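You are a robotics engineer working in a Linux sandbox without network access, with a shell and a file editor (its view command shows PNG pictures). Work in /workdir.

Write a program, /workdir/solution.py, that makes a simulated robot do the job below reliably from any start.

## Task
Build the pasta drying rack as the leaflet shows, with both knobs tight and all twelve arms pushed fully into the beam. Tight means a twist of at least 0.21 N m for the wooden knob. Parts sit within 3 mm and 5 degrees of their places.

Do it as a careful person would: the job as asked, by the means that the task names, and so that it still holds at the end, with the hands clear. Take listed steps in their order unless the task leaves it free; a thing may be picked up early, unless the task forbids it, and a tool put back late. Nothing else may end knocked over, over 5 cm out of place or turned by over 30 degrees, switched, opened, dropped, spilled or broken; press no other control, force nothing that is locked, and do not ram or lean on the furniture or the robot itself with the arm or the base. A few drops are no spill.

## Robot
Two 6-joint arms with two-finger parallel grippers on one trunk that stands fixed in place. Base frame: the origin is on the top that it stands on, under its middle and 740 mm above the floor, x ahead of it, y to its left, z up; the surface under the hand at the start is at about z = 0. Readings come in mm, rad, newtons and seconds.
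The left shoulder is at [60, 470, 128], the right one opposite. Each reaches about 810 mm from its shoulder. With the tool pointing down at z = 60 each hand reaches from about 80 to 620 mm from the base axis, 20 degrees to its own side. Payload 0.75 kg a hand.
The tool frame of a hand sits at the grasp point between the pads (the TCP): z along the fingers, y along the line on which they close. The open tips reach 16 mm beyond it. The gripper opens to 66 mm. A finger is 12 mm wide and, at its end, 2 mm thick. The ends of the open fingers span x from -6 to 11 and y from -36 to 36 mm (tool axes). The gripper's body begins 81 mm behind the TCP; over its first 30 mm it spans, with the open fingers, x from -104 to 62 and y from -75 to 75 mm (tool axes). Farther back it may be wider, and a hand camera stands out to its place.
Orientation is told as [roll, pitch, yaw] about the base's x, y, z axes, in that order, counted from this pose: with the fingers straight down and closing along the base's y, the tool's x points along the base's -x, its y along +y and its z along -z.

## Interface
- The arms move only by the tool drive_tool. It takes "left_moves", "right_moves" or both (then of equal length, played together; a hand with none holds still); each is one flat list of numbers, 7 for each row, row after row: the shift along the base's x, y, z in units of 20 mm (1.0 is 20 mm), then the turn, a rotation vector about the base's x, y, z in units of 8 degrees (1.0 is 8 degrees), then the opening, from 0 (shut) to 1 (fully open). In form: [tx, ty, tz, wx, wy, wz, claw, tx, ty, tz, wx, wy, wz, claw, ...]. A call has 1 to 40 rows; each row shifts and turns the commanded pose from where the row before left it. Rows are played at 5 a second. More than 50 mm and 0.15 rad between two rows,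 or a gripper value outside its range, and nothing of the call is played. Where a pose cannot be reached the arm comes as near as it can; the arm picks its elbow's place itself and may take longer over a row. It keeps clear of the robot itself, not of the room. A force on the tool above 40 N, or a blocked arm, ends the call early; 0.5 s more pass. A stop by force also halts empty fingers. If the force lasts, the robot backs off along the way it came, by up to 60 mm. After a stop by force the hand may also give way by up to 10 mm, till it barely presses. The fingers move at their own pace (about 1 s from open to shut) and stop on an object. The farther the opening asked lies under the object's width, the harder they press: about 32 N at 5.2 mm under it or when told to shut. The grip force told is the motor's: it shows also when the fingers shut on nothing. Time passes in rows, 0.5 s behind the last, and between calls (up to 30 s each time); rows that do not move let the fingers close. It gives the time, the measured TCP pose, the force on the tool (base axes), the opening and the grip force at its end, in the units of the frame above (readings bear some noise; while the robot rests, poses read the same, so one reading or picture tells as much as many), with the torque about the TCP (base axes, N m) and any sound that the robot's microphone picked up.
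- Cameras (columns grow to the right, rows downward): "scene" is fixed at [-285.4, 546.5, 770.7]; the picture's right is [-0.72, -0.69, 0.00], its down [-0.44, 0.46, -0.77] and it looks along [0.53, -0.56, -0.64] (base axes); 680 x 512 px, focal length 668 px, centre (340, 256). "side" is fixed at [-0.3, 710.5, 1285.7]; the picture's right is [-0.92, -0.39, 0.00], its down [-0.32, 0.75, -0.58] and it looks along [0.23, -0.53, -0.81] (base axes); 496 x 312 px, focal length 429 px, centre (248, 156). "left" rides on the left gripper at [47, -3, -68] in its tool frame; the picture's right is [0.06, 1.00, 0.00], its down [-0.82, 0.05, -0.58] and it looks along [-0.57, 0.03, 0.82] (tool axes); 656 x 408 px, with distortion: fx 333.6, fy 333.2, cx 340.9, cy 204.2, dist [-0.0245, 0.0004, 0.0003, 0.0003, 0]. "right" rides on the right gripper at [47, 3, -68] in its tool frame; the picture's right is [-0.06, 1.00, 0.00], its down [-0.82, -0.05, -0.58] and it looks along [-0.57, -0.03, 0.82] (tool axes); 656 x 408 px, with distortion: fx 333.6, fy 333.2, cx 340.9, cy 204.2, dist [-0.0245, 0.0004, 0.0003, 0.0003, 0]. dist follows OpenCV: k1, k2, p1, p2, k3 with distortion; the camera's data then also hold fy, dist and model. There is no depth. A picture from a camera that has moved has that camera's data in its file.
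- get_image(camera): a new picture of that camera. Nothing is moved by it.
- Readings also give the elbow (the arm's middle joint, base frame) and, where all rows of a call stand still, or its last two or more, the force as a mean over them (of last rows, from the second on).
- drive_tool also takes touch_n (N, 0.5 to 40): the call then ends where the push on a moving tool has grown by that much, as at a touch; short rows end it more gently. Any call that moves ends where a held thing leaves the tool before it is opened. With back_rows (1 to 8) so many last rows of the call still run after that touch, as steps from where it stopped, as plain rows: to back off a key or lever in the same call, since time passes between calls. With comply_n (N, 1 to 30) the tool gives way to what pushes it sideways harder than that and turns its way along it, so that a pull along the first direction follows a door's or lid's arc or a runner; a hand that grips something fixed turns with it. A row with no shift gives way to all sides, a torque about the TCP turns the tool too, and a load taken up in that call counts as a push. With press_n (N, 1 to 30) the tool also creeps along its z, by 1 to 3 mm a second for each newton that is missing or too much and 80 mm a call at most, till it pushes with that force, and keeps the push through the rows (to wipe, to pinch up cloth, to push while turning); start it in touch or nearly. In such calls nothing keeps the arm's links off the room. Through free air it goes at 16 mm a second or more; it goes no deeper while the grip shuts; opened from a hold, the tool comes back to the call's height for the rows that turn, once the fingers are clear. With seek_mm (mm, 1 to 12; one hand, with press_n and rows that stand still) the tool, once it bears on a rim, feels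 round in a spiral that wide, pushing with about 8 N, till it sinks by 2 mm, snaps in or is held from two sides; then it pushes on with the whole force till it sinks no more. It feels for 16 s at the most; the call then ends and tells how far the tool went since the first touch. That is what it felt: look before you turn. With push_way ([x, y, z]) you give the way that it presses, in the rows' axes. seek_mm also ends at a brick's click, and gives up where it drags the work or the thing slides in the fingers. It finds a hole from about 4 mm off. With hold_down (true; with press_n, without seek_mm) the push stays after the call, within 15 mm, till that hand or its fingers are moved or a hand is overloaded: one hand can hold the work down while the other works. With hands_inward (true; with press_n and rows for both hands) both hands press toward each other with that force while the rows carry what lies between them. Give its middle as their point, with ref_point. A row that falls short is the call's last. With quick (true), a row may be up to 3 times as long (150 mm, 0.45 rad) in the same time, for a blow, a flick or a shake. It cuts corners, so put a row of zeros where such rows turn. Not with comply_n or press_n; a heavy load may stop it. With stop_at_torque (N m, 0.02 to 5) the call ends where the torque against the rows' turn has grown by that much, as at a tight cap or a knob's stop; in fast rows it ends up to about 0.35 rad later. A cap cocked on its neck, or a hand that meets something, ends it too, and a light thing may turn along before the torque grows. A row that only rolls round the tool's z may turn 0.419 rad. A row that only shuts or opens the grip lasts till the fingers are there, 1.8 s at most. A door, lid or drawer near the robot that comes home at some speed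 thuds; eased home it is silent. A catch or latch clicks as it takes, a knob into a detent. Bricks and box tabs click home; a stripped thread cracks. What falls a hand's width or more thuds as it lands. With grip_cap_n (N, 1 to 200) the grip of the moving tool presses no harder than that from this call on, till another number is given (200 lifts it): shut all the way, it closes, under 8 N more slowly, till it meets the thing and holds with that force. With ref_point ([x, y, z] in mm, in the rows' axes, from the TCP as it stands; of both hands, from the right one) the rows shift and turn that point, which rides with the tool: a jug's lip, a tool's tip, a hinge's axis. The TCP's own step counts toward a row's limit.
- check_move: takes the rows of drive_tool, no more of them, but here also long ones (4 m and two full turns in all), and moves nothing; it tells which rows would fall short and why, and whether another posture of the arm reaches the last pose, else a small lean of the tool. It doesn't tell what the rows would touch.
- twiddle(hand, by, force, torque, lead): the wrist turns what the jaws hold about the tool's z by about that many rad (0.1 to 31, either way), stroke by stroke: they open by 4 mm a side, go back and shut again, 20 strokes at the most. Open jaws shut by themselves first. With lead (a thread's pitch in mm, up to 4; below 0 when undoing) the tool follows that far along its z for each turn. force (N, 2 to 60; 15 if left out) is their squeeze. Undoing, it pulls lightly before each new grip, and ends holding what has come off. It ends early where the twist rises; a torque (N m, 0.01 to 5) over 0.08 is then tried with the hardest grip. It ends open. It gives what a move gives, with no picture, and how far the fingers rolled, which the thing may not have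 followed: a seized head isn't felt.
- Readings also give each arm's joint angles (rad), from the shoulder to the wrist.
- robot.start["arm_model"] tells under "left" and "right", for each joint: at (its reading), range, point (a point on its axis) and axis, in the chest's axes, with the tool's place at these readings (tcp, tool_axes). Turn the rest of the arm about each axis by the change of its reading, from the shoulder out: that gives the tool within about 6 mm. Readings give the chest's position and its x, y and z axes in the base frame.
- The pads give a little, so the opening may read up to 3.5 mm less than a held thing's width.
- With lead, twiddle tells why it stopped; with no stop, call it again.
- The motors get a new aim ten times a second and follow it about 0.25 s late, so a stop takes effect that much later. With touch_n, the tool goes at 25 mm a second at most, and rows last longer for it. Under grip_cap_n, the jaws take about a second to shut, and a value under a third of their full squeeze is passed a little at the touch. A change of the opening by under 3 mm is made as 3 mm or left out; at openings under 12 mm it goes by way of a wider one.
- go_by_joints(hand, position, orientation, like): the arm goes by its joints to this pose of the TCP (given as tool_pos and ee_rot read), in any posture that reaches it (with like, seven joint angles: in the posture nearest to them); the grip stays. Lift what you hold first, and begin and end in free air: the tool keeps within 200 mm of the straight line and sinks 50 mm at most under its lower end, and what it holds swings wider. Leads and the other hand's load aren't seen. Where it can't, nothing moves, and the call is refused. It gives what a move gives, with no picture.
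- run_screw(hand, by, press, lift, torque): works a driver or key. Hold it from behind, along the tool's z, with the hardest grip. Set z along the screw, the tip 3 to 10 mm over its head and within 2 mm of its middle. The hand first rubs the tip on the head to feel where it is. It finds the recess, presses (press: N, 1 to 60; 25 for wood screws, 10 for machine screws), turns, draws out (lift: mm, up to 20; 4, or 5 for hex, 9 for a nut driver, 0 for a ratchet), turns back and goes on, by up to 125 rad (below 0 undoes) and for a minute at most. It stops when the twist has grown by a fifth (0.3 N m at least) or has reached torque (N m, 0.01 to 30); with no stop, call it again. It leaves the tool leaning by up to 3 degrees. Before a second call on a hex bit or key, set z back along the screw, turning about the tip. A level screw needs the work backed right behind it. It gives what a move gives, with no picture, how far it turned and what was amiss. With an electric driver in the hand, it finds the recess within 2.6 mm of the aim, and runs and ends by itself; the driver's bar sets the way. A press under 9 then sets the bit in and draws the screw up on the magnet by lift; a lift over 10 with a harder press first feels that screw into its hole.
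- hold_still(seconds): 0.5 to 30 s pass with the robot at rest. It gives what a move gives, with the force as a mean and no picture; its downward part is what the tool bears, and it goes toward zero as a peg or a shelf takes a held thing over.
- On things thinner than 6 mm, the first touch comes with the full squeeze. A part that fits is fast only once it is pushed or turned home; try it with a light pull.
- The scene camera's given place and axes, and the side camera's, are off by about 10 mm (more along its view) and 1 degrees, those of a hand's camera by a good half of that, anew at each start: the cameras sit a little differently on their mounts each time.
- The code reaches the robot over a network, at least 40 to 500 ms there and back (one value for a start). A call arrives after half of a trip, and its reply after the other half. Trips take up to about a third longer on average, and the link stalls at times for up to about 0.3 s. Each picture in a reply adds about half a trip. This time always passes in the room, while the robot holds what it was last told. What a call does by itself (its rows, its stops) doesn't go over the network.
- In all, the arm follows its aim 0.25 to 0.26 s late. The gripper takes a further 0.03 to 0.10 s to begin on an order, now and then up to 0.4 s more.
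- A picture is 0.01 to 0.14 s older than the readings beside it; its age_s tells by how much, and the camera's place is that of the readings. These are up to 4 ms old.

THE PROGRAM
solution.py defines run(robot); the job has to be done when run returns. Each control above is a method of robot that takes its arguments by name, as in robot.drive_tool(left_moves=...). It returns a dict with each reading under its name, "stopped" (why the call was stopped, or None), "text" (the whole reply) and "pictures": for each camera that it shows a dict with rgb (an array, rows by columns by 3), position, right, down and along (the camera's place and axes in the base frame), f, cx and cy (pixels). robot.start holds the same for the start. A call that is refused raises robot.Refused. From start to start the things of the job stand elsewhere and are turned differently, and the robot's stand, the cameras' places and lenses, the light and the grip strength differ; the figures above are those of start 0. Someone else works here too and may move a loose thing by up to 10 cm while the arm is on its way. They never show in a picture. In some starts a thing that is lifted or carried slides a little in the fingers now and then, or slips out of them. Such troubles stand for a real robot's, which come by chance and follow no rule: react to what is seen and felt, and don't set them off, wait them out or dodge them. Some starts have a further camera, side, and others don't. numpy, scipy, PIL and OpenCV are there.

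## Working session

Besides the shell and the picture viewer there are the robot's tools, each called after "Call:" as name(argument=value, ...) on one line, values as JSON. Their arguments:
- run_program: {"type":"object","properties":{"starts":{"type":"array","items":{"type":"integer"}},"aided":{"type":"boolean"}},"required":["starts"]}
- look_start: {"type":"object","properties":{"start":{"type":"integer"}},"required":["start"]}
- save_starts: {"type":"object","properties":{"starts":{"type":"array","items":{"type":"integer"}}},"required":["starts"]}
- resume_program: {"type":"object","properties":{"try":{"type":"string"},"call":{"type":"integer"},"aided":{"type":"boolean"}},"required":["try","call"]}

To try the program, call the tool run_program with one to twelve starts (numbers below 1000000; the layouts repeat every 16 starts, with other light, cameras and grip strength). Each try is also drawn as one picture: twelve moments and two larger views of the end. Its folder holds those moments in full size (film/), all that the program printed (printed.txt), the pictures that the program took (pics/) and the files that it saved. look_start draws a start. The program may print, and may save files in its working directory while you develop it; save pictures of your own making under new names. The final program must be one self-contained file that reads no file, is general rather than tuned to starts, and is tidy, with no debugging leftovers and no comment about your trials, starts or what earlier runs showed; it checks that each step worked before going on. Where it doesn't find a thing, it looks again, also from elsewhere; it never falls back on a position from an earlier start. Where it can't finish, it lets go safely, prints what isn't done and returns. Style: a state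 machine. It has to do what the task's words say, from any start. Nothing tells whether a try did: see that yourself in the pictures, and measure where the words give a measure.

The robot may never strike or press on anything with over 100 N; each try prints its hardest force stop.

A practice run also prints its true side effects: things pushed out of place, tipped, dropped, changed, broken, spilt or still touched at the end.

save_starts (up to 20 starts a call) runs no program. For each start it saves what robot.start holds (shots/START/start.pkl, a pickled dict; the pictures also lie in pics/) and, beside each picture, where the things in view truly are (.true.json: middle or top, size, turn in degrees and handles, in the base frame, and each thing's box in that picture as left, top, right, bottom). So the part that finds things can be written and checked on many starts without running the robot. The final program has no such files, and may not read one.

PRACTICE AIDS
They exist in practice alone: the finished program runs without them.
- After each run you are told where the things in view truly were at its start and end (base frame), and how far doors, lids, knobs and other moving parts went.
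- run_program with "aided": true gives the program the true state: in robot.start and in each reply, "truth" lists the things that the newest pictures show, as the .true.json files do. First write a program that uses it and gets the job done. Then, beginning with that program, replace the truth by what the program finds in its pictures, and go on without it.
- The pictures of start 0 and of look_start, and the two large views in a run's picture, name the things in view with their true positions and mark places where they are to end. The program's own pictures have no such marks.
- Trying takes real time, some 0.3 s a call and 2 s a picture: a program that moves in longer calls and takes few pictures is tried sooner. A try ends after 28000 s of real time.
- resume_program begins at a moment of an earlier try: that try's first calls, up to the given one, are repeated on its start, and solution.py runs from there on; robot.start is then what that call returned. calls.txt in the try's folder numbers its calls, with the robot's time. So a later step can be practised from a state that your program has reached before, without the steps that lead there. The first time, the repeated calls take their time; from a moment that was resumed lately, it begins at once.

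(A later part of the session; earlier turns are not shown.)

```bash
cd /workdir && wc -l solution.py src/*.py && cat dev/e28.py
```

```text
  2692 solution.py
   101 src/a_geometry.py
   147 src/b_shapes.py
   265 src/c_match.py
    72 src/d_arm.py
   118 src/e_belief.py
   175 src/f_hand.py
   187 src/g_room.py
   336 src/h_sight.py
   132 src/i_motion.py
   393 src/j_plan.py
   367 src/k_skills.py
   273 src/l_job.py
  5258 total
def variant(kind, v):
    steps = ENTRIES[kind][3]
    if v == 0: return steps
    beam = kind == 'beam'
    t = (0, (20 if beam else 15) if v == 2 else (28 if beam else 25), 0); z = -1.5 if beam else -1; end = -6 if beam else -5
    out = [((3, 0, 9), t, (0, 0, 0)), ((3, 0, z), t, (0, 0, -1))]
    if v == 1: out += [((0.5, 1.5, z), t, (0, 0, -1)), ((-2.5, -1.5, z - 0.5), t, (-0.2, 0, -1))]
    else: out += [((end - 1, 0, z - 0.5), t, (-0.2, 0, -1)), ((6, 0, z - 0.5), t, (0, 0, -1))]
    out += [((end, 0, z - 1), t, (-0.3, 0, -1))]
    return out + steps[5:]
def main(robot, job):
    job = Job(robot); rng = np.random.default_rng(int(robot.start['pictures']['scene']['rgb'].sum()))
    todo, trials, insert, choose, slide_home = set(DROPS), dict(TRIALS), Job.insert, Job.choose, Job.slide_home
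    class Stop(Exception): pass
    def dropping(self):
        k = self.seats.index(self.seat); hand = self.plan.hand; kind = self.seat.kind
        if k in trials:
            n = trials.pop(k); keep = ENTRIES[kind]; eyes = None
            Job.slide_home = lambda *a: True
            try:
                for i in range(n):
                    v = 0 if kind == 'foot' else (i + k + first) % 4
                    ENTRIES[kind] = keep; ENTRIES[kind] = (*keep[:3], variant(kind, v))
                    entries = self.planner.entries(self.plan, self.seat)
                    if not entries: note('TRIAL', kind, v, 'none'); continue
                    j = i // (2 if kind == 'foot' else 4) % len(entries); entry = entries[j]
                    if eyes is None:
                        self.go(hand, hand.posture(entry.hover)); self.call_helper(entry); eyes = entry.eyes
                    entry.eyes = eyes; vigour = 1 + 2 * (kind == 'foot' and i % 2)
                    ok = self.enter(entry, vigour)
                    radial = unit((entry.mouth[:3, 3] - hand.stand.place) * [1, 1, 0]) @ entry.mouth[:3, 0]
                    note('TRIAL', kind, v + (vigour > 1), int(ok), k, j, '%.2f' % radial)
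                    if ok:
                        self.bear(entry, (*entry.offset()[:2], entry.steps[0][0][2] + 3 + entry.yielded)); self.unsettle(); self.watch(entry)
            finally: Job.slide_home = slide_home; ENTRIES[kind] = keep
            self.rest(self.room.other(hand))
        if k not in todo: return insert(self)
        todo.discard(k)
        entries = self.planner.entries(self.plan, self.seat)
        if kind == 'knob': self.go(hand, hand.posture(pose(ry(np.pi), (*rng.uniform((250, -330), (400, -230)), rng.uniform(100, 250)))))
        else:
            path = [hand.q] + self.room.route(hand, hand.posture(entries[0].hover))
            path[-1] = path[-2] + rng.uniform(0.6, 1) * (path[-1] - path[-2])
            self.move(hand, path[1:])
        self.grip(hand, OPEN); note('DROP', k)
        raise Trouble('test drop')
    def stopping(self):
        if all(s.done for s in job.seats[:STOP_AFTER]): raise Stop()
        return choose(self)
    first = rng.integers(4)
    Job.insert, Job.choose = dropping, stopping
    try: job.run()
    except Stop: print('stopped as planned')
    finally: print([(i, t[:36]) for i, s in enumerate(job.seats) for t in s.troubles[:4] if t != 'test drop'], 'mends', sum(s.mends for s in job.seats))
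DROPS, TRIALS, STOP_AFTER = (3, 6), {0: 4, 1: 4, 4: 12, 5: 8, 6: 8}, 7
```

Call:
run_program(starts=[20,21,22,23,24,25,26,27,28,29,30,31], aided=true)

```text
start 20: the program ran to its end; ended at 2389 s after 1259 calls; force stops 0; side effects: none; picture: runs/049_start20/film.png
truly, at the start (base frame, mm): rack base middle [386.0, -146.0, 15.0], turned -91.0 degrees; cross foot middle [216.0, -222.0, 15.0], turned 88.0 degrees; rack post middle [316.0, -27.0, 15.0], turned -90.0 degrees; cross foot middle [389.0, -346.0, 15.0], turned 32.0 degrees; rack post middle [382.0, -234.0, 15.0], turned -87.0 degrees; rack beam middle [221.0, 88.0, 13.0], turned -108.0 degrees; drying arm middle [298.0, 244.0, 19.0], turned -90.0 degrees; drying arm middle [338.0, 244.0, 19.0], turned -90.0 degrees; drying arm middle [378.0, 244.0, 19.0], turned -90.0 degrees; drying arm middle [418.0, 244.0, 19.0], turned -90.0 degrees; drying arm middle [458.0, 244.0, 19.0], turned -90.0 degrees; drying arm middle [498.0, 244.0, 19.0], turned -90.0 degrees; drying arm middle [254.0, -571.0, 19.0], turned -77.0 degrees; drying arm middle [293.0, -562.0, 19.0], turned -77.0 degrees; drying arm middle [332.0, -553.0, 19.0], turned -77.0 degrees; drying arm middle [371.0, -544.0, 19.0], turned -77.0 degrees
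truly, at the end (base frame, mm): rack base middle [239.0, -88.0, 15.0], turned -83.0 degrees; cross foot middle [136.0, -101.0, 15.0], turned 97.0 degrees; rack post middle [194.0, -94.0, 139.0], turned -84.0 degrees; cross foot middle [344.0, -75.0, 15.0], turned -83.0 degrees; rack post middle [285.0, -83.0, 139.0], turned 7.0 degrees; rack beam middle [239.0, -89.0, 243.0], turned 97.0 degrees; drying arm middle [298.0, 244.0, 19.0], turned -90.0 degrees; drying arm middle [338.0, 244.0, 19.0], turned -90.0 degrees; drying arm middle [378.0, 244.0, 19.0], turned -90.0 degrees; drying arm middle [418.0, 244.0, 19.0], turned -90.0 degrees; drying arm middle [458.0, 244.0, 19.0], turned -90.0 degrees; drying arm middle [498.0, 244.0, 19.0], turned -90.0 degrees; drying arm middle [184.0, -369.0, 5.0], turned -46.0 degrees; drying arm middle [304.0, -617.0, 17.0], turned -77.0 degrees; drying arm middle [335.0, -568.0, 19.0], turned -79.0 degrees; drying arm middle [374.0, -552.0, 19.0], turned -78.0 degrees
stopped as planned
[(3, 'a part is nowhere to be seen: post'), (3, 'a part is nowhere to be seen: post'), (3, 'a part is nowhere to be seen: post'), (5, 'stopped in row 4 (right hand): the h')] mends 1
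calls 1259 real 3200 s, cpu 230 s

start 21: the program ran to its end; ended at 2062 s after 1291 calls; force stops 0; side effects: none; picture: runs/049_start21/film.png
truly, at the start (base frame, mm): rack base middle [253.0, -182.0, 15.0], turned 87.0 degrees; cross foot middle [137.0, -57.0, 15.0], turned -178.0 degrees; rack post middle [366.0, -66.0, 15.0], turned -95.0 degrees; cross foot middle [296.0, -375.0, 15.0], turned 173.0 degrees; rack post middle [315.0, -305.0, 15.0], turned -85.0 degrees; rack beam middle [371.0, 89.0, 13.0], turned -96.0 degrees; drying arm middle [287.0, 218.0, 19.0], turned -91.0 degrees; drying arm middle [327.0, 218.0, 19.0], turned -91.0 degrees; drying arm middle [367.0, 217.0, 19.0], turned -91.0 degrees; drying arm middle [407.0, 216.0, 19.0], turned -91.0 degrees; drying arm middle [447.0, 215.0, 19.0], turned -91.0 degrees; drying arm middle [487.0, 214.0, 19.0], turned -91.0 degrees; drying arm middle [274.0, -533.0, 19.0], turned -91.0 degrees; drying arm middle [314.0, -534.0, 19.0], turned -91.0 degrees; drying arm middle [354.0, -535.0, 19.0], turned -91.0 degrees; drying arm middle [394.0, -536.0, 19.0], turned -91.0 degrees
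truly, at the end (base frame, mm): rack base middle [234.0, -83.0, 15.0], turned 95.0 degrees; cross foot middle [339.0, -73.0, 15.0], turned -85.0 degrees; rack post middle [189.0, -87.0, 139.0], turned -176.0 degrees; cross foot middle [130.0, -93.0, 15.0], turned -85.0 degrees; rack post middle [280.0, -79.0, 139.0], turned 5.0 degrees; rack beam middle [235.0, -84.0, 243.0], turned 95.0 degrees; drying arm middle [287.0, 218.0, 19.0], turned -91.0 degrees; drying arm middle [367.0, 217.0, 19.0], turned -91.0 degrees; drying arm middle [407.0, 216.0, 19.0], turned -91.0 degrees; drying arm middle [447.0, 215.0, 19.0], turned -91.0 degrees; drying arm middle [487.0, 214.0, 19.0], turned -91.0 degrees; drying arm middle [274.0, -533.0, 19.0], turned -91.0 degrees; drying arm middle [314.0, -534.0, 19.0], turned -91.0 degrees; drying arm middle [354.0, -535.0, 19.0], turned -91.0 degrees; drying arm middle [394.0, -536.0, 19.0], turned -91.0 degrees; drying arm middle [434.0, -537.0, 19.0], turned -91.0 degrees
stopped as planned
[(5, 'stopped in row 1 (right hand): the h')] mends 1
calls 1291 real 2870 s, cpu 167 s

start 22: the program ran to its end; ended at 2051 s after 1116 calls; force stops 0; side effects: none; picture: runs/049_start22/film.png
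truly, at the start (base frame, mm): rack base middle [363.0, -162.0, 15.0], turned -82.0 degrees; cross foot middle [583.0, 211.0, 15.0], turned 84.0 degrees; rack post middle [314.0, -27.0, 15.0], turned -109.0 degrees; cross foot middle [398.0, -340.0, 15.0], turned -177.0 degrees; rack post middle [317.0, -272.0, 15.0], turned -93.0 degrees; rack beam middle [128.0, 134.0, 13.0], turned -174.0 degrees; drying arm middle [282.0, 164.0, 19.0], turned -84.0 degrees; drying arm middle [322.0, 168.0, 19.0], turned -84.0 degrees; drying arm middle [362.0, 172.0, 19.0], turned -84.0 degrees; drying arm middle [402.0, 176.0, 19.0], turned -84.0 degrees; drying arm middle [441.0, 180.0, 19.0], turned -84.0 degrees; drying arm middle [481.0, 184.0, 19.0], turned -84.0 degrees; drying arm middle [345.0, -502.0, 19.0], turned -99.0 degrees; drying arm middle [385.0, -508.0, 19.0], turned -99.0 degrees; drying arm middle [425.0, -514.0, 19.0], turned -99.0 degrees; drying arm middle [464.0, -520.0, 19.0], turned -99.0 degrees
truly, at the end (base frame, mm): rack base middle [231.0, -85.0, 15.0], turned -83.0 degrees; cross foot middle [126.0, -99.0, 15.0], turned 97.0 degrees; rack post middle [276.0, -79.0, 139.0], turned 7.0 degrees; cross foot middle [335.0, -72.0, 15.0], turned 97.0 degrees; rack post middle [186.0, -90.0, 139.0], turned -173.0 degrees; rack beam middle [232.0, -85.0, 243.0], turned 98.0 degrees; drying arm middle [282.0, 164.0, 19.0], turned -84.0 degrees; drying arm middle [322.0, 168.0, 19.0], turned -84.0 degrees; drying arm middle [362.0, 172.0, 19.0], turned -84.0 degrees; drying arm middle [402.0, 176.0, 19.0], turned -84.0 degrees; drying arm middle [441.0, 180.0, 19.0], turned -84.0 degrees; drying arm middle [481.0, 184.0, 19.0], turned -84.0 degrees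; drying arm middle [346.0, -502.0, 19.0], turned -99.0 degrees; drying arm middle [386.0, -508.0, 19.0], turned -99.0 degrees; drying arm middle [425.0, -515.0, 19.0], turned -97.0 degrees; drying arm middle [457.0, -567.0, 19.0], turned -107.0 degrees
Given up, since no hand can take the knob. Not fitted: 1 x knob, 12 x arm.
[(6, 'no hand can take the knob'), (6, 'a part is nowhere to be seen: knob'), (6, 'a part is nowhere to be seen: knob')] mends 0
calls 1116 real 2766 s, cpu 194 s

start 23: the program ran to its end; ended at 1948 s after 1213 calls; force stops 0; side effects: none; picture: runs/049_start23/film.png
truly, at the start (base frame, mm): rack base middle [299.0, -156.0, 15.0], turned -107.0 degrees; cross foot middle [132.0, 234.0, 15.0], turned -123.0 degrees; rack post middle [379.0, -46.0, 15.0], turned -88.0 degrees; cross foot middle [222.0, -358.0, 15.0], turned 178.0 degrees; rack post middle [340.0, -268.0, 15.0], turned -87.0 degrees; rack beam middle [624.0, 205.0, 13.0], turned -5.0 degrees; drying arm middle [257.0, 189.0, 19.0], turned -92.0 degrees; drying arm middle [297.0, 187.0, 19.0], turned -92.0 degrees; drying arm middle [337.0, 186.0, 19.0], turned -92.0 degrees; drying arm middle [377.0, 184.0, 19.0], turned -92.0 degrees; drying arm middle [417.0, 182.0, 19.0], turned -92.0 degrees; drying arm middle [457.0, 181.0, 19.0], turned -92.0 degrees; drying arm middle [231.0, -476.0, 19.0], turned -111.0 degrees; drying arm middle [268.0, -491.0, 19.0], turned -111.0 degrees; drying arm middle [305.0, -505.0, 19.0], turned -111.0 degrees; drying arm middle [343.0, -519.0, 19.0], turned -111.0 degrees
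truly, at the end (base frame, mm): rack base middle [239.0, -83.0, 15.0], turned -85.0 degrees; cross foot middle [134.0, -92.0, 15.0], turned 95.0 degrees; rack post middle [285.0, -79.0, 139.0], turned 5.0 degrees; cross foot middle [343.0, -74.0, 15.0], turned -85.0 degrees; rack post middle [193.0, -87.0, 139.0], turned 93.0 degrees; rack beam middle [239.0, -84.0, 243.0], turned -85.0 degrees; drying arm middle [257.0, 189.0, 19.0], turned -92.0 degrees; drying arm middle [297.0, 187.0, 19.0], turned -92.0 degrees; drying arm middle [337.0, 186.0, 19.0], turned -92.0 degrees; drying arm middle [377.0, 184.0, 19.0], turned -92.0 degrees; drying arm middle [417.0, 182.0, 19.0], turned -92.0 degrees; drying arm middle [457.0, 181.0, 19.0], turned -92.0 degrees; drying arm middle [231.0, -476.0, 19.0], turned -111.0 degrees; drying arm middle [268.0, -491.0, 19.0], turned -111.0 degrees; drying arm middle [305.0, -505.0, 19.0], turned -111.0 degrees; drying arm middle [343.0, -519.0, 19.0], turned -111.0 degrees
stopped as planned
[(4, 'the beam is not where it was')] mends 0
calls 1213 real 2815 s, cpu 183 s

start 24: the program ran to its end; ended at 2077 s after 1325 calls; force stops 0; side effects: none; picture: runs/049_start24/film.png
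truly, at the start (base frame, mm): rack base middle [202.0, -143.0, 15.0], turned -98.0 degrees; cross foot middle [399.0, -144.0, 15.0], turned -109.0 degrees; rack post middle [329.0, -2.0, 15.0], turned -90.0 degrees; cross foot middle [381.0, -386.0, 15.0], turned -22.0 degrees; rack post middle [315.0, -271.0, 15.0], turned -89.0 degrees; rack beam middle [287.0, 67.0, 13.0], turned 97.0 degrees; drying arm middle [169.0, 235.0, 19.0], turned -85.0 degrees; drying arm middle [209.0, 238.0, 19.0], turned -85.0 degrees; drying arm middle [249.0, 241.0, 19.0], turned -85.0 degrees; drying arm middle [288.0, 245.0, 19.0], turned -85.0 degrees; drying arm middle [328.0, 248.0, 19.0], turned -85.0 degrees; drying arm middle [368.0, 252.0, 19.0], turned -85.0 degrees; drying arm middle [202.0, -530.0, 19.0], turned -94.0 degrees; drying arm middle [242.0, -533.0, 19.0], turned -94.0 degrees; drying arm middle [282.0, -535.0, 19.0], turned -94.0 degrees; drying arm middle [322.0, -538.0, 19.0], turned -94.0 degrees
truly, at the end (base frame, mm): rack base middle [228.0, -81.0, 15.0], turned -86.0 degrees; cross foot middle [123.0, -89.0, 15.0], turned -86.0 degrees; rack post middle [273.0, -78.0, 139.0], turned -177.0 degrees; cross foot middle [333.0, -74.0, 15.0], turned 94.0 degrees; rack post middle [182.0, -85.0, 139.0], turned -87.0 degrees; rack beam middle [228.0, -82.0, 243.0], turned -86.0 degrees; drying arm middle [169.0, 235.0, 19.0], turned -85.0 degrees; drying arm middle [209.0, 238.0, 19.0], turned -85.0 degrees; drying arm middle [249.0, 241.0, 19.0], turned -85.0 degrees; drying arm middle [288.0, 245.0, 19.0], turned -85.0 degrees; drying arm middle [328.0, 248.0, 19.0], turned -85.0 degrees; drying arm middle [202.0, -530.0, 19.0], turned -94.0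 degrees; drying arm middle [242.0, -533.0, 19.0], turned -94.0 degrees; drying arm middle [282.0, -535.0, 19.0], turned -94.0 degrees; drying arm middle [322.0, -538.0, 19.0], turned -94.0 degrees; drying arm middle [362.0, -541.0, 19.0], turned -94.0 degrees
stopped as planned
[(1, 'the foot does not go in')] mends 0
calls 1325 real 2992 s, cpu 175 s

start 25: the program ran to its end; ended at 2107 s after 1236 calls; force stops 0; side effects: none; picture: runs/049_start25/film.png
truly, at the start (base frame, mm): rack base middle [375.0, -184.0, 15.0], turned -85.0 degrees; cross foot middle [346.0, 25.0, 15.0], turned -4.0 degrees; rack post middle [362.0, -63.0, 15.0], turned -84.0 degrees; cross foot middle [291.0, -345.0, 15.0], turned 177.0 degrees; rack post middle [341.0, -280.0, 15.0], turned -85.0 degrees; rack beam middle [149.0, 96.0, 13.0], turned -164.0 degrees; drying arm middle [312.0, 236.0, 19.0], turned -85.0 degrees; drying arm middle [352.0, 240.0, 19.0], turned -85.0 degrees; drying arm middle [392.0, 243.0, 19.0], turned -85.0 degrees; drying arm middle [432.0, 246.0, 19.0], turned -85.0 degrees; drying arm middle [472.0, 250.0, 19.0], turned -85.0 degrees; drying arm middle [512.0, 253.0, 19.0], turned -85.0 degrees; drying arm middle [284.0, -479.0, 19.0], turned -119.0 degrees; drying arm middle [319.0, -499.0, 19.0], turned -119.0 degrees; drying arm middle [354.0, -518.0, 19.0], turned -119.0 degrees; drying arm middle [390.0, -537.0, 19.0], turned -119.0 degrees
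truly, at the end (base frame, mm): rack base middle [239.0, -80.0, 15.0], turned -84.0 degrees; cross foot middle [134.0, -91.0, 15.0], turned 96.0 degrees; rack post middle [193.0, -85.0, 139.0], turned 94.0 degrees; cross foot middle [343.0, -70.0, 15.0], turned 96.0 degrees; rack post middle [284.0, -76.0, 139.0], turned 5.0 degrees; rack beam middle [240.0, -81.0, 243.0], turned 97.0 degrees; drying arm middle [312.0, 236.0, 19.0], turned -85.0 degrees; drying arm middle [352.0, 240.0, 19.0], turned -85.0 degrees; drying arm middle [392.0, 243.0, 19.0], turned -85.0 degrees; drying arm middle [432.0, 246.0, 19.0], turned -85.0 degrees; drying arm middle [472.0, 250.0, 19.0], turned -85.0 degrees; drying arm middle [512.0, 253.0, 19.0], turned -85.0 degrees; drying arm middle [284.0, -479.0, 19.0], turned -119.0 degrees; drying arm middle [319.0, -499.0, 19.0], turned -119.0 degrees; drying arm middle [354.0, -518.0, 19.0], turned -119.0 degrees; drying arm middle [390.0, -537.0, 19.0], turned -119.0 degrees
stopped as planned
[(1, 'the foot does not go in'), (1, 'the foot is not where it was'), (3, 'the post is not where it was')] mends 0
calls 1236 real 2889 s, cpu 175 s

start 26: the program ran to its end; ended at 2408 s after 1375 calls; force stops 1, the hardest at 40 N; side effects: none; picture: runs/049_start26/film.png
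truly, at the start (base frame, mm): rack base middle [388.0, -146.0, 15.0], turned -83.0 degrees; cross foot middle [149.0, -191.0, 15.0], turned -101.0 degrees; rack post middle [379.0, -52.0, 15.0], turned -90.0 degrees; cross foot middle [333.0, -445.0, 15.0], turned 8.0 degrees; rack post middle [377.0, -314.0, 15.0], turned -87.0 degrees; rack beam middle [263.0, 28.0, 13.0], turned -97.0 degrees; drying arm middle [362.0, 179.0, 19.0], turned -73.0 degrees; drying arm middle [400.0, 190.0, 19.0], turned -73.0 degrees; drying arm middle [439.0, 202.0, 19.0], turned -73.0 degrees; drying arm middle [477.0, 214.0, 19.0], turned -73.0 degrees; drying arm middle [515.0, 226.0, 19.0], turned -73.0 degrees; drying arm middle [553.0, 237.0, 19.0], turned -73.0 degrees; drying arm middle [197.0, -568.0, 19.0], turned -94.0 degrees; drying arm middle [236.0, -570.0, 19.0], turned -94.0 degrees; drying arm middle [276.0, -573.0, 19.0], turned -94.0 degrees; drying arm middle [316.0, -576.0, 19.0], turned -94.0 degrees
truly, at the end (base frame, mm): rack base middle [231.0, -78.0, 15.0], turned -81.0 degrees; cross foot middle [334.0, -62.0, 15.0], turned 99.0 degrees; rack post middle [276.0, -71.0, 139.0], turned 8.0 degrees; cross foot middle [127.0, -93.0, 15.0], turned 99.0 degrees; rack post middle [185.0, -84.0, 139.0], turned -173.0 degrees; rack beam middle [232.0, -78.0, 243.0], turned -81.0 degrees; drying arm middle [362.0, 179.0, 19.0], turned -73.0 degrees; drying arm middle [400.0, 190.0, 19.0], turned -73.0 degrees; drying arm middle [439.0, 202.0, 19.0], turned -73.0 degrees; drying arm middle [477.0, 214.0, 19.0], turned -73.0 degrees; drying arm middle [515.0, 226.0, 19.0], turned -73.0 degrees; drying arm middle [553.0, 237.0, 19.0], turned -73.0 degrees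; drying arm middle [197.0, -568.0, 19.0], turned -94.0 degrees; drying arm middle [236.0, -570.0, 19.0], turned -94.0 degrees; drying arm middle [276.0, -573.0, 19.0], turned -94.0 degrees; drying arm middle [316.0, -576.0, 19.0], turned -94.0 degrees
stopped as planned
[(0, 'the post is not where it was'), (3, 'the post is not where it was'), (3, 'stopped in row 4 (right hand): the f'), (6, 'a part is nowhere to be seen: knob'), (6, 'the knob is not where it was'), (6, 'the knob is not where it was')] mends 0
calls 1375 real 3214 s, cpu 251 s

start 27: the program ran to its end; ended at 1304 s after 569 calls; force stops 0; side effects: none; picture: runs/049_start27/film.png
truly, at the start (base frame, mm): rack base middle [385.0, -155.0, 15.0], turned -99.0 degrees; cross foot middle [404.0, 1.0, 15.0], turned 5.0 degrees; rack post middle [402.0, -58.0, 15.0], turned -89.0 degrees; cross foot middle [378.0, -393.0, 15.0], turned 178.0 degrees; rack post middle [346.0, -297.0, 15.0], turned -94.0 degrees; rack beam middle [374.0, 71.0, 13.0], turned -95.0 degrees; drying arm middle [356.0, 202.0, 19.0], turned -76.0 degrees; drying arm middle [394.0, 211.0, 19.0], turned -76.0 degrees; drying arm middle [433.0, 221.0, 19.0], turned -76.0 degrees; drying arm middle [472.0, 230.0, 19.0], turned -76.0 degrees; drying arm middle [511.0, 240.0, 19.0], turned -76.0 degrees; drying arm middle [550.0, 249.0, 19.0], turned -76.0 degrees; drying arm middle [225.0, -559.0, 19.0], turned -73.0 degrees; drying arm middle [263.0, -547.0, 19.0], turned -73.0 degrees; drying arm middle [302.0, -535.0, 19.0], turned -73.0 degrees; drying arm middle [340.0, -523.0, 19.0], turned -73.0 degrees
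truly, at the end (base frame, mm): rack base middle [371.0, -150.0, 15.0], turned -101.0 degrees; cross foot middle [388.0, -16.0, 80.0], turned -1.0 degrees; rack post middle [143.0, -57.0, 15.0], turned -180.0 degrees; cross foot middle [475.0, -170.0, 15.0], turned -101.0 degrees; rack post middle [346.0, -297.0, 15.0], turned -94.0 degrees; rack beam middle [374.0, 71.0, 13.0], turned -95.0 degrees; drying arm middle [356.0, 202.0, 19.0], turned -76.0 degrees; drying arm middle [394.0, 211.0, 19.0], turned -76.0 degrees; drying arm middle [433.0, 221.0, 19.0], turned -76.0 degrees; drying arm middle [472.0, 230.0, 19.0], turned -76.0 degrees; drying arm middle [511.0, 240.0, 19.0], turned -76.0 degrees; drying arm middle [550.0, 249.0, 19.0], turned -76.0 degrees; drying arm middle [225.0, -559.0, 19.0], turned -73.0 degrees; drying arm middle [263.0, -547.0, 19.0], turned -73.0 degrees; drying arm middle [302.0, -535.0, 19.0], turned -73.0 degrees; drying arm middle [340.0, -523.0, 19.0], turned -73.0 degrees
Given up, since a part is nowhere to be seen: foot. Not fitted: 1 x foot, 2 x post, 1 x beam, 2 x knob, 12 x arm.
[(1, 'the foot does not go in'), (1, 'stopped in row 7 (right hand): the h'), (1, 'stopped in row 6 (right hand): the h'), (1, 'the foot does not go in')] mends 0
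calls 569 real 1545 s, cpu 140 s

start 28: the program ran to its end; ended at 1921 s after 1064 calls; force stops 1, the hardest at 42 N; side effects: none; picture: runs/049_start28/film.png
truly, at the start (base frame, mm): rack base middle [303.0, -198.0, 15.0], turned 107.0 degrees; cross foot middle [229.0, 72.0, 15.0], turned 23.0 degrees; rack post middle [341.0, -39.0, 15.0], turned -88.0 degrees; cross foot middle [271.0, -369.0, 15.0], turned 4.0 degrees; rack post middle [379.0, -308.0, 15.0], turned -90.0 degrees; rack beam middle [110.0, 93.0, 13.0], turned -2.0 degrees; drying arm middle [337.0, 228.0, 19.0], turned -100.0 degrees; drying arm middle [376.0, 221.0, 19.0], turned -100.0 degrees; drying arm middle [415.0, 214.0, 19.0], turned -100.0 degrees; drying arm middle [455.0, 207.0, 19.0], turned -100.0 degrees; drying arm middle [494.0, 200.0, 19.0], turned -100.0 degrees; drying arm middle [533.0, 192.0, 19.0], turned -100.0 degrees; drying arm middle [413.0, -527.0, 19.0], turned -98.0 degrees; drying arm middle [452.0, -533.0, 19.0], turned -98.0 degrees; drying arm middle [492.0, -539.0, 19.0], turned -98.0 degrees; drying arm middle [531.0, -544.0, 19.0], turned -98.0 degrees
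truly, at the end (base frame, mm): rack base middle [298.0, -139.0, 15.0], turned -163.0 degrees; cross foot middle [267.0, -38.0, 15.0], turned -163.0 degrees; rack post middle [312.0, -182.0, 139.0], turned 17.0 degrees; cross foot middle [329.0, -239.0, 15.0], turned -163.0 degrees; rack post middle [284.0, -95.0, 139.0], turned 107.0 degrees; rack beam middle [299.0, -138.0, 243.0], turned -163.0 degrees; drying arm middle [337.0, 228.0, 19.0], turned -100.0 degrees; drying arm middle [376.0, 221.0, 19.0], turned -100.0 degrees; drying arm middle [415.0, 214.0, 19.0], turned -100.0 degrees; drying arm middle [455.0, 207.0, 19.0], turned -100.0 degrees; drying arm middle [494.0, 200.0, 19.0], turned -100.0 degrees; drying arm middle [533.0, 192.0, 19.0], turned -100.0 degrees; drying arm middle [413.0, -527.0, 19.0], turned -98.0 degrees; drying arm middle [452.0, -533.0, 19.0], turned -98.0 degrees; drying arm middle [492.0, -539.0, 19.0], turned -98.0 degrees; drying arm middle [531.0, -544.0, 19.0], turned -98.0 degrees
Given up, since the base of the rack is nowhere to be seen. Not fitted: 1 x knob, 12 x arm.
[(4, 'the beam does not go in'), (6, 'the beam is not where it should be'), (6, 'stopped in row 16 (right hand): the '), (6, 'the base of the rack is nowhere to b'), (6, 'the base of the rack is nowhere to b')] mends 0
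calls 1064 real 2607 s, cpu 149 s

start 29: the program ran to its end; ended at 2527 s after 1204 calls; force stops 0; side effects: none; picture: runs/049_start29/film.png
truly, at the start (base frame, mm): rack base middle [363.0, -169.0, 15.0], turned -87.0 degrees; cross foot middle [297.0, -1.0, 15.0], turned 174.0 degrees; rack post middle [373.0, -64.0, 15.0], turned -92.0 degrees; cross foot middle [353.0, -252.0, 15.0], turned 173.0 degrees; rack post middle [327.0, -332.0, 15.0], turned -100.0 degrees; rack beam middle [122.0, -64.0, 13.0], turned 174.0 degrees; drying arm middle [291.0, 161.0, 19.0], turned -74.0 degrees; drying arm middle [330.0, 172.0, 19.0], turned -74.0 degrees; drying arm middle [368.0, 182.0, 19.0], turned -74.0 degrees; drying arm middle [407.0, 193.0, 19.0], turned -74.0 degrees; drying arm middle [445.0, 204.0, 19.0], turned -74.0 degrees; drying arm middle [484.0, 215.0, 19.0], turned -74.0 degrees; drying arm middle [289.0, -607.0, 19.0], turned -86.0 degrees; drying arm middle [329.0, -604.0, 19.0], turned -86.0 degrees; drying arm middle [369.0, -602.0, 19.0], turned -86.0 degrees; drying arm middle [409.0, -599.0, 19.0], turned -86.0 degrees
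truly, at the end (base frame, mm): rack base middle [232.0, -77.0, 15.0], turned -85.0 degrees; cross foot middle [336.0, -69.0, 15.0], turned -85.0 degrees; rack post middle [186.0, -81.0, 139.0], turned -86.0 degrees; cross foot middle [127.0, -86.0, 15.0], turned 95.0 degrees; rack post middle [277.0, -74.0, 139.0], turned 5.0 degrees; rack beam middle [232.0, -78.0, 243.0], turned -84.0 degrees; drying arm middle [291.0, 161.0, 19.0], turned -74.0 degrees; drying arm middle [330.0, 172.0, 19.0], turned -74.0 degrees; drying arm middle [368.0, 182.0, 19.0], turned -74.0 degrees; drying arm middle [407.0, 193.0, 19.0], turned -74.0 degrees; drying arm middle [445.0, 204.0, 19.0], turned -74.0 degrees; drying arm middle [484.0, 215.0, 19.0], turned -74.0 degrees; drying arm middle [289.0, -607.0, 19.0], turned -86.0 degrees; drying arm middle [329.0, -604.0, 19.0], turned -86.0 degrees; drying arm middle [369.0, -602.0, 19.0], turned -86.0 degrees; drying arm middle [409.0, -599.0, 19.0], turned -86.0 degrees
stopped as planned
[(2, 'the post is not where it was'), (3, 'the post is not where it was')] mends 0
calls 1204 real 3187 s, cpu 178 s

start 30: the program ran to its end; ended at 2020 s after 1224 calls; force stops 0; side effects: none; picture: runs/049_start30/film.png
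truly, at the start (base frame, mm): rack base middle [316.0, -107.0, 15.0], turned 100.0 degrees; cross foot middle [282.0, 63.0, 15.0], turned -5.0 degrees; rack post middle [367.0, -6.0, 15.0], turned -91.0 degrees; cross foot middle [331.0, -336.0, 15.0], turned -3.0 degrees; rack post middle [379.0, -258.0, 15.0], turned -90.0 degrees; rack beam middle [301.0, 152.0, 13.0], turned 90.0 degrees; drying arm middle [262.0, 286.0, 19.0], turned -92.0 degrees; drying arm middle [302.0, 284.0, 19.0], turned -92.0 degrees; drying arm middle [342.0, 283.0, 19.0], turned -92.0 degrees; drying arm middle [382.0, 281.0, 19.0], turned -92.0 degrees; drying arm middle [421.0, 279.0, 19.0], turned -92.0 degrees; drying arm middle [461.0, 278.0, 19.0], turned -92.0 degrees; drying arm middle [253.0, -504.0, 19.0], turned -100.0 degrees; drying arm middle [293.0, -511.0, 19.0], turned -100.0 degrees; drying arm middle [332.0, -517.0, 19.0], turned -100.0 degrees; drying arm middle [372.0, -524.0, 19.0], turned -100.0 degrees
truly, at the end (base frame, mm): rack base middle [231.0, -82.0, 15.0], turned 96.0 degrees; cross foot middle [126.0, -93.0, 15.0], turned -84.0 degrees; rack post middle [186.0, -87.0, 139.0], turned 95.0 degrees; cross foot middle [335.0, -71.0, 15.0], turned -84.0 degrees; rack post middle [277.0, -77.0, 139.0], turned 5.0 degrees; rack beam middle [232.0, -82.0, 243.0], turned -83.0 degrees; drying arm middle [262.0, 286.0, 19.0], turned -92.0 degrees; drying arm middle [302.0, 284.0, 19.0], turned -92.0 degrees; drying arm middle [342.0, 283.0, 19.0], turned -92.0 degrees; drying arm middle [382.0, 281.0, 19.0], turned -92.0 degrees; drying arm middle [421.0, 279.0, 19.0], turned -92.0 degrees; drying arm middle [461.0, 278.0, 19.0], turned -92.0 degrees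; drying arm middle [253.0, -504.0, 19.0], turned -100.0 degrees; drying arm middle [293.0, -511.0, 19.0], turned -100.0 degrees; drying arm middle [332.0, -517.0, 19.0], turned -100.0 degrees; drying arm middle [372.0, -524.0, 19.0], turned -100.0 degrees
stopped as planned
[(6, 'the knob is not where it was'), (6, 'the knob is not where it was'), (6, 'the knob is not where it was')] mends 0
calls 1224 real 2770 s, cpu 205 s

start 31: the program ran to its end; ended at 2356 s after 1268 calls; force stops 0; side effects: none; picture: runs/049_start31/film.png
truly, at the start (base frame, mm): rack base middle [368.0, -148.0, 15.0], turned -95.0 degrees; cross foot middle [358.0, 1.0, 15.0], turned -1.0 degrees; rack post middle [383.0, -58.0, 15.0], turned -85.0 degrees; cross foot middle [118.0, -298.0, 15.0], turned 135.0 degrees; rack post middle [381.0, -309.0, 15.0], turned -101.0 degrees; rack beam middle [188.0, 91.0, 13.0], turned -4.0 degrees; drying arm middle [361.0, 143.0, 19.0], turned -62.0 degrees; drying arm middle [396.0, 161.0, 19.0], turned -62.0 degrees; drying arm middle [431.0, 180.0, 19.0], turned -62.0 degrees; drying arm middle [467.0, 199.0, 19.0], turned -62.0 degrees; drying arm middle [502.0, 218.0, 19.0], turned -62.0 degrees; drying arm middle [537.0, 236.0, 19.0], turned -62.0 degrees; drying arm middle [229.0, -513.0, 19.0], turned -76.0 degrees; drying arm middle [268.0, -503.0, 19.0], turned -76.0 degrees; drying arm middle [307.0, -493.0, 19.0], turned -76.0 degrees; drying arm middle [345.0, -483.0, 19.0], turned -76.0 degrees
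truly, at the end (base frame, mm): rack base middle [233.0, -89.0, 15.0], turned -85.0 degrees; cross foot middle [337.0, -80.0, 15.0], turned 95.0 degrees; rack post middle [188.0, -93.0, 139.0], turned -85.0 degrees; cross foot middle [128.0, -98.0, 15.0], turned 95.0 degrees; rack post middle [278.0, -86.0, 139.0], turned 5.0 degrees; rack beam middle [233.0, -90.0, 243.0], turned 96.0 degrees; drying arm middle [361.0, 143.0, 19.0], turned -62.0 degrees; drying arm middle [396.0, 161.0, 19.0], turned -62.0 degrees; drying arm middle [431.0, 180.0, 19.0], turned -62.0 degrees; drying arm middle [467.0, 199.0, 19.0], turned -62.0 degrees; drying arm middle [502.0, 218.0, 19.0], turned -62.0 degrees; drying arm middle [537.0, 236.0, 19.0], turned -62.0 degrees; drying arm middle [229.0, -513.0, 19.0], turned -76.0 degrees; drying arm middle [268.0, -503.0, 19.0], turned -76.0 degrees; drying arm middle [307.0, -493.0, 19.0], turned -76.0 degrees; drying arm middle [345.0, -483.0, 19.0], turned -76.0 degrees
stopped as planned
[(1, 'the foot does not go in'), (3, 'stopped in row 4 (right hand): the h'), (3, 'stopped in row 11 (right hand): the '), (4, 'the knob is not where it was')] mends 0
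calls 1268 real 3180 s, cpu 186 s
```

```bash
cd /workdir && cat > dev/t63.py <<'E'
import glob,sys,collections
run=sys.argv[1]
c=collections.defaultdict(lambda:[0,0]); c2=collections.defaultdict(lambda:[0,0])
for f in sorted(glob.glob(f'runs/{run}_start*/notes.txt')):
    row=[]
    for l in open(f):
        w=l.split()
        if 'TRIAL' in w:
            w=w[w.index('TRIAL')+1:]
            if w[2]=='none': row.append(w[0][0]+'-none'); continue
            c[w[0],w[1]][0]+=int(w[2]); c[w[0],w[1]][1]+=1
            r=float(w[5]); key=(w[0],w[1],'rad+' if r>0.5 else 'rad-' if r<-0.5 else 'tan')
            c2[key][0]+=int(w[2]); c2[key][1]+=1
            row.append(w[0][0]+w[1]+('+' if w[2]=='1' else '-'))
    print(f[5:17],' '.join(row))
for k in sorted(c): print(k,c[k])
for k in sorted(c2): print(k,c2[k])
E
python3 dev/t63.py 049
```

```text
049_start20/ f0+ f1+ f0+ f1+ f0+ f1+ f0+ f1+ b3- b0+ b1+ b2+ b3+ b0+ b1+ b2+ b3- b0+ b1+ b2+ k0- k1+ k2+ k3+ k0+ k1- k2+ k3+ k1+ k2+ k3+ k0+ k1+ k2+ k3+ k0+
049_start21/ f0+ f1+ f0+ f1+ f0+ f1+ f0+ f1+ b1+ b2+ b3+ b0+ b1+ b2+ b3- b0+ b1+ b2+ b3+ b0- k2- k3- k0+ k1- k2- k3- k0- k1+ k3- k0- k1+ k2+ k3+ k0+ k1+ k2-
049_start22/ f0+ f1+ f0+ f1+ f0- f1+ f0- f1- b0+ b1+ b2+ b3- b0+ b1+ b2+ b3+ b0- b1+ b2+ b3+ k1- k2+ k3- k0+ k1- k2+ k3+ k0- k2+ k3+ k0+ k1+ k2+ k3+ k0+ k1-
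049_start23/ f0+ f1+ f0+ f1+ f0+ f1- f0+ f1+ b1+ b2+ b3- b0+ b1+ b2+ b3- b0+ b1+ b2- b3- b0- k2- k3+ k0+ k1+ k2+ k3- k0- k1+ k3- k0+ k1+ k2+ k3+ k0- k1+ k2+
049_start24/ f0+ f1+ f0+ f1+ f0- f1+ f0- f1- b0+ b1+ b2+ b3+ b0+ b1+ b2- b3- b0+ b1+ b2- b3+ k1+ k2- k3+ k0+ k1+ k2+ k3+ k0+ k2+ k3+ k0+ k1+ k2+ k3+ k0+ k1+
049_start25/ f0+ f1+ f0+ f1+ f0- f1- f0- f1- b0+ b1- b2- b3+ b0+ b1+ b2- b3- b0+ b1- b2+ b3- k1- k2+ k3+ k0+ k1+ k2+ k3- k0+ k2- k3+ k0+ k1+ k2+ k3+ k0+ k1+
049_start26/ f0+ f1+ f0+ f1+ f0+ f1+ f0+ f1+ b3+ b0+ b1+ b2+ b3- b0- b1- b2- b3- b0- b1- b2+ k0+ k1- k2+ k3- k0- k1+ k2- k3- k1+ k2- k3- k0+ k1+ k2+ k3- k0+
049_start27/ f0+ f1+ f0+ f1+ f0- f1- f0- f1-
049_start28/ f0+ f1+ f0+ f1+ f0+ f1+ f0+ f1+ b3+ b0+ b1- b2- b3- b0- b1+ b2+ b3+ b0- b1+ b2+ k0- k1- k2+ k3- k0+ k1+ k2- k3+
049_start29/ f0+ f1+ f0+ f1+ f0+ f1+ f0+ f1+ b3+ b0+ b1+ b2+ b3+ b0- b1- b2- b3- b0- b1- b2+ k0+ k1+ k2- k3+ k0- k1- k2- k3- k1+ k2- k3+ k0- k1- k2- k3+ k0+
049_start30/ f0+ f1+ f0+ f1+ f0+ f1+ f0+ f1+ b3+ b0+ b1+ b2+ b3+ b0+ b1+ b2+ b3+ b0+ b1+ b2+ k0+ k1+ k2- k3+ k0- k1+ k2+ k3- k1+ k2+ k3+ k0+ k1+ k2+ k3+ k0+
049_start31/ f0+ f1- f0+ f1+ f0+ f1- f0+ f1+ b2+ b3+ b0+ b1+ b2+ b3+ b0+ b1+ b2+ b3+ b0+ b1+ k3+ k0- k1+ k2+ k3+ k0+ k1+ k2- k0+ k1+ k2- k3+ k0+ k1+ k2- k3-
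('beam', '0') [24, 33]
('beam', '1') [26, 33]
('beam', '2') [25, 33]
('beam', '3') [19, 33]
('foot', '0') [40, 48]
('foot', '1') [39, 48]
('knob', '0') [30, 42]
('knob', '1') [32, 42]
('knob', '2') [25, 42]
('knob', '3') [27, 42]
('beam', '0', 'rad+') [2, 3]
('beam', '0', 'rad-') [22, 30]
('beam', '1', 'rad-') [26, 33]
('beam', '2', 'rad+') [1, 5]
('beam', '2', 'rad-') [24, 28]
('beam', '3', 'rad-') [19, 33]
('foot', '0', 'rad+') [15, 16]
('foot', '0', 'rad-') [15, 16]
('foot', '0', 'tan') [10, 16]
('foot', '1', 'rad+') [14, 15]
('foot', '1', 'rad-') [13, 16]
('foot', '1', 'tan') [12, 17]
('knob', '0', 'rad-') [21, 32]
('knob', '0', 'tan') [9, 10]
('knob', '1', 'rad-') [22, 31]
('knob', '1', 'tan') [10, 11]
('knob', '2', 'rad-') [19, 32]
('knob', '2', 'tan') [6, 10]
('knob', '3', 'rad-') [18, 31]
('knob', '3', 'tan') [9, 11]
```

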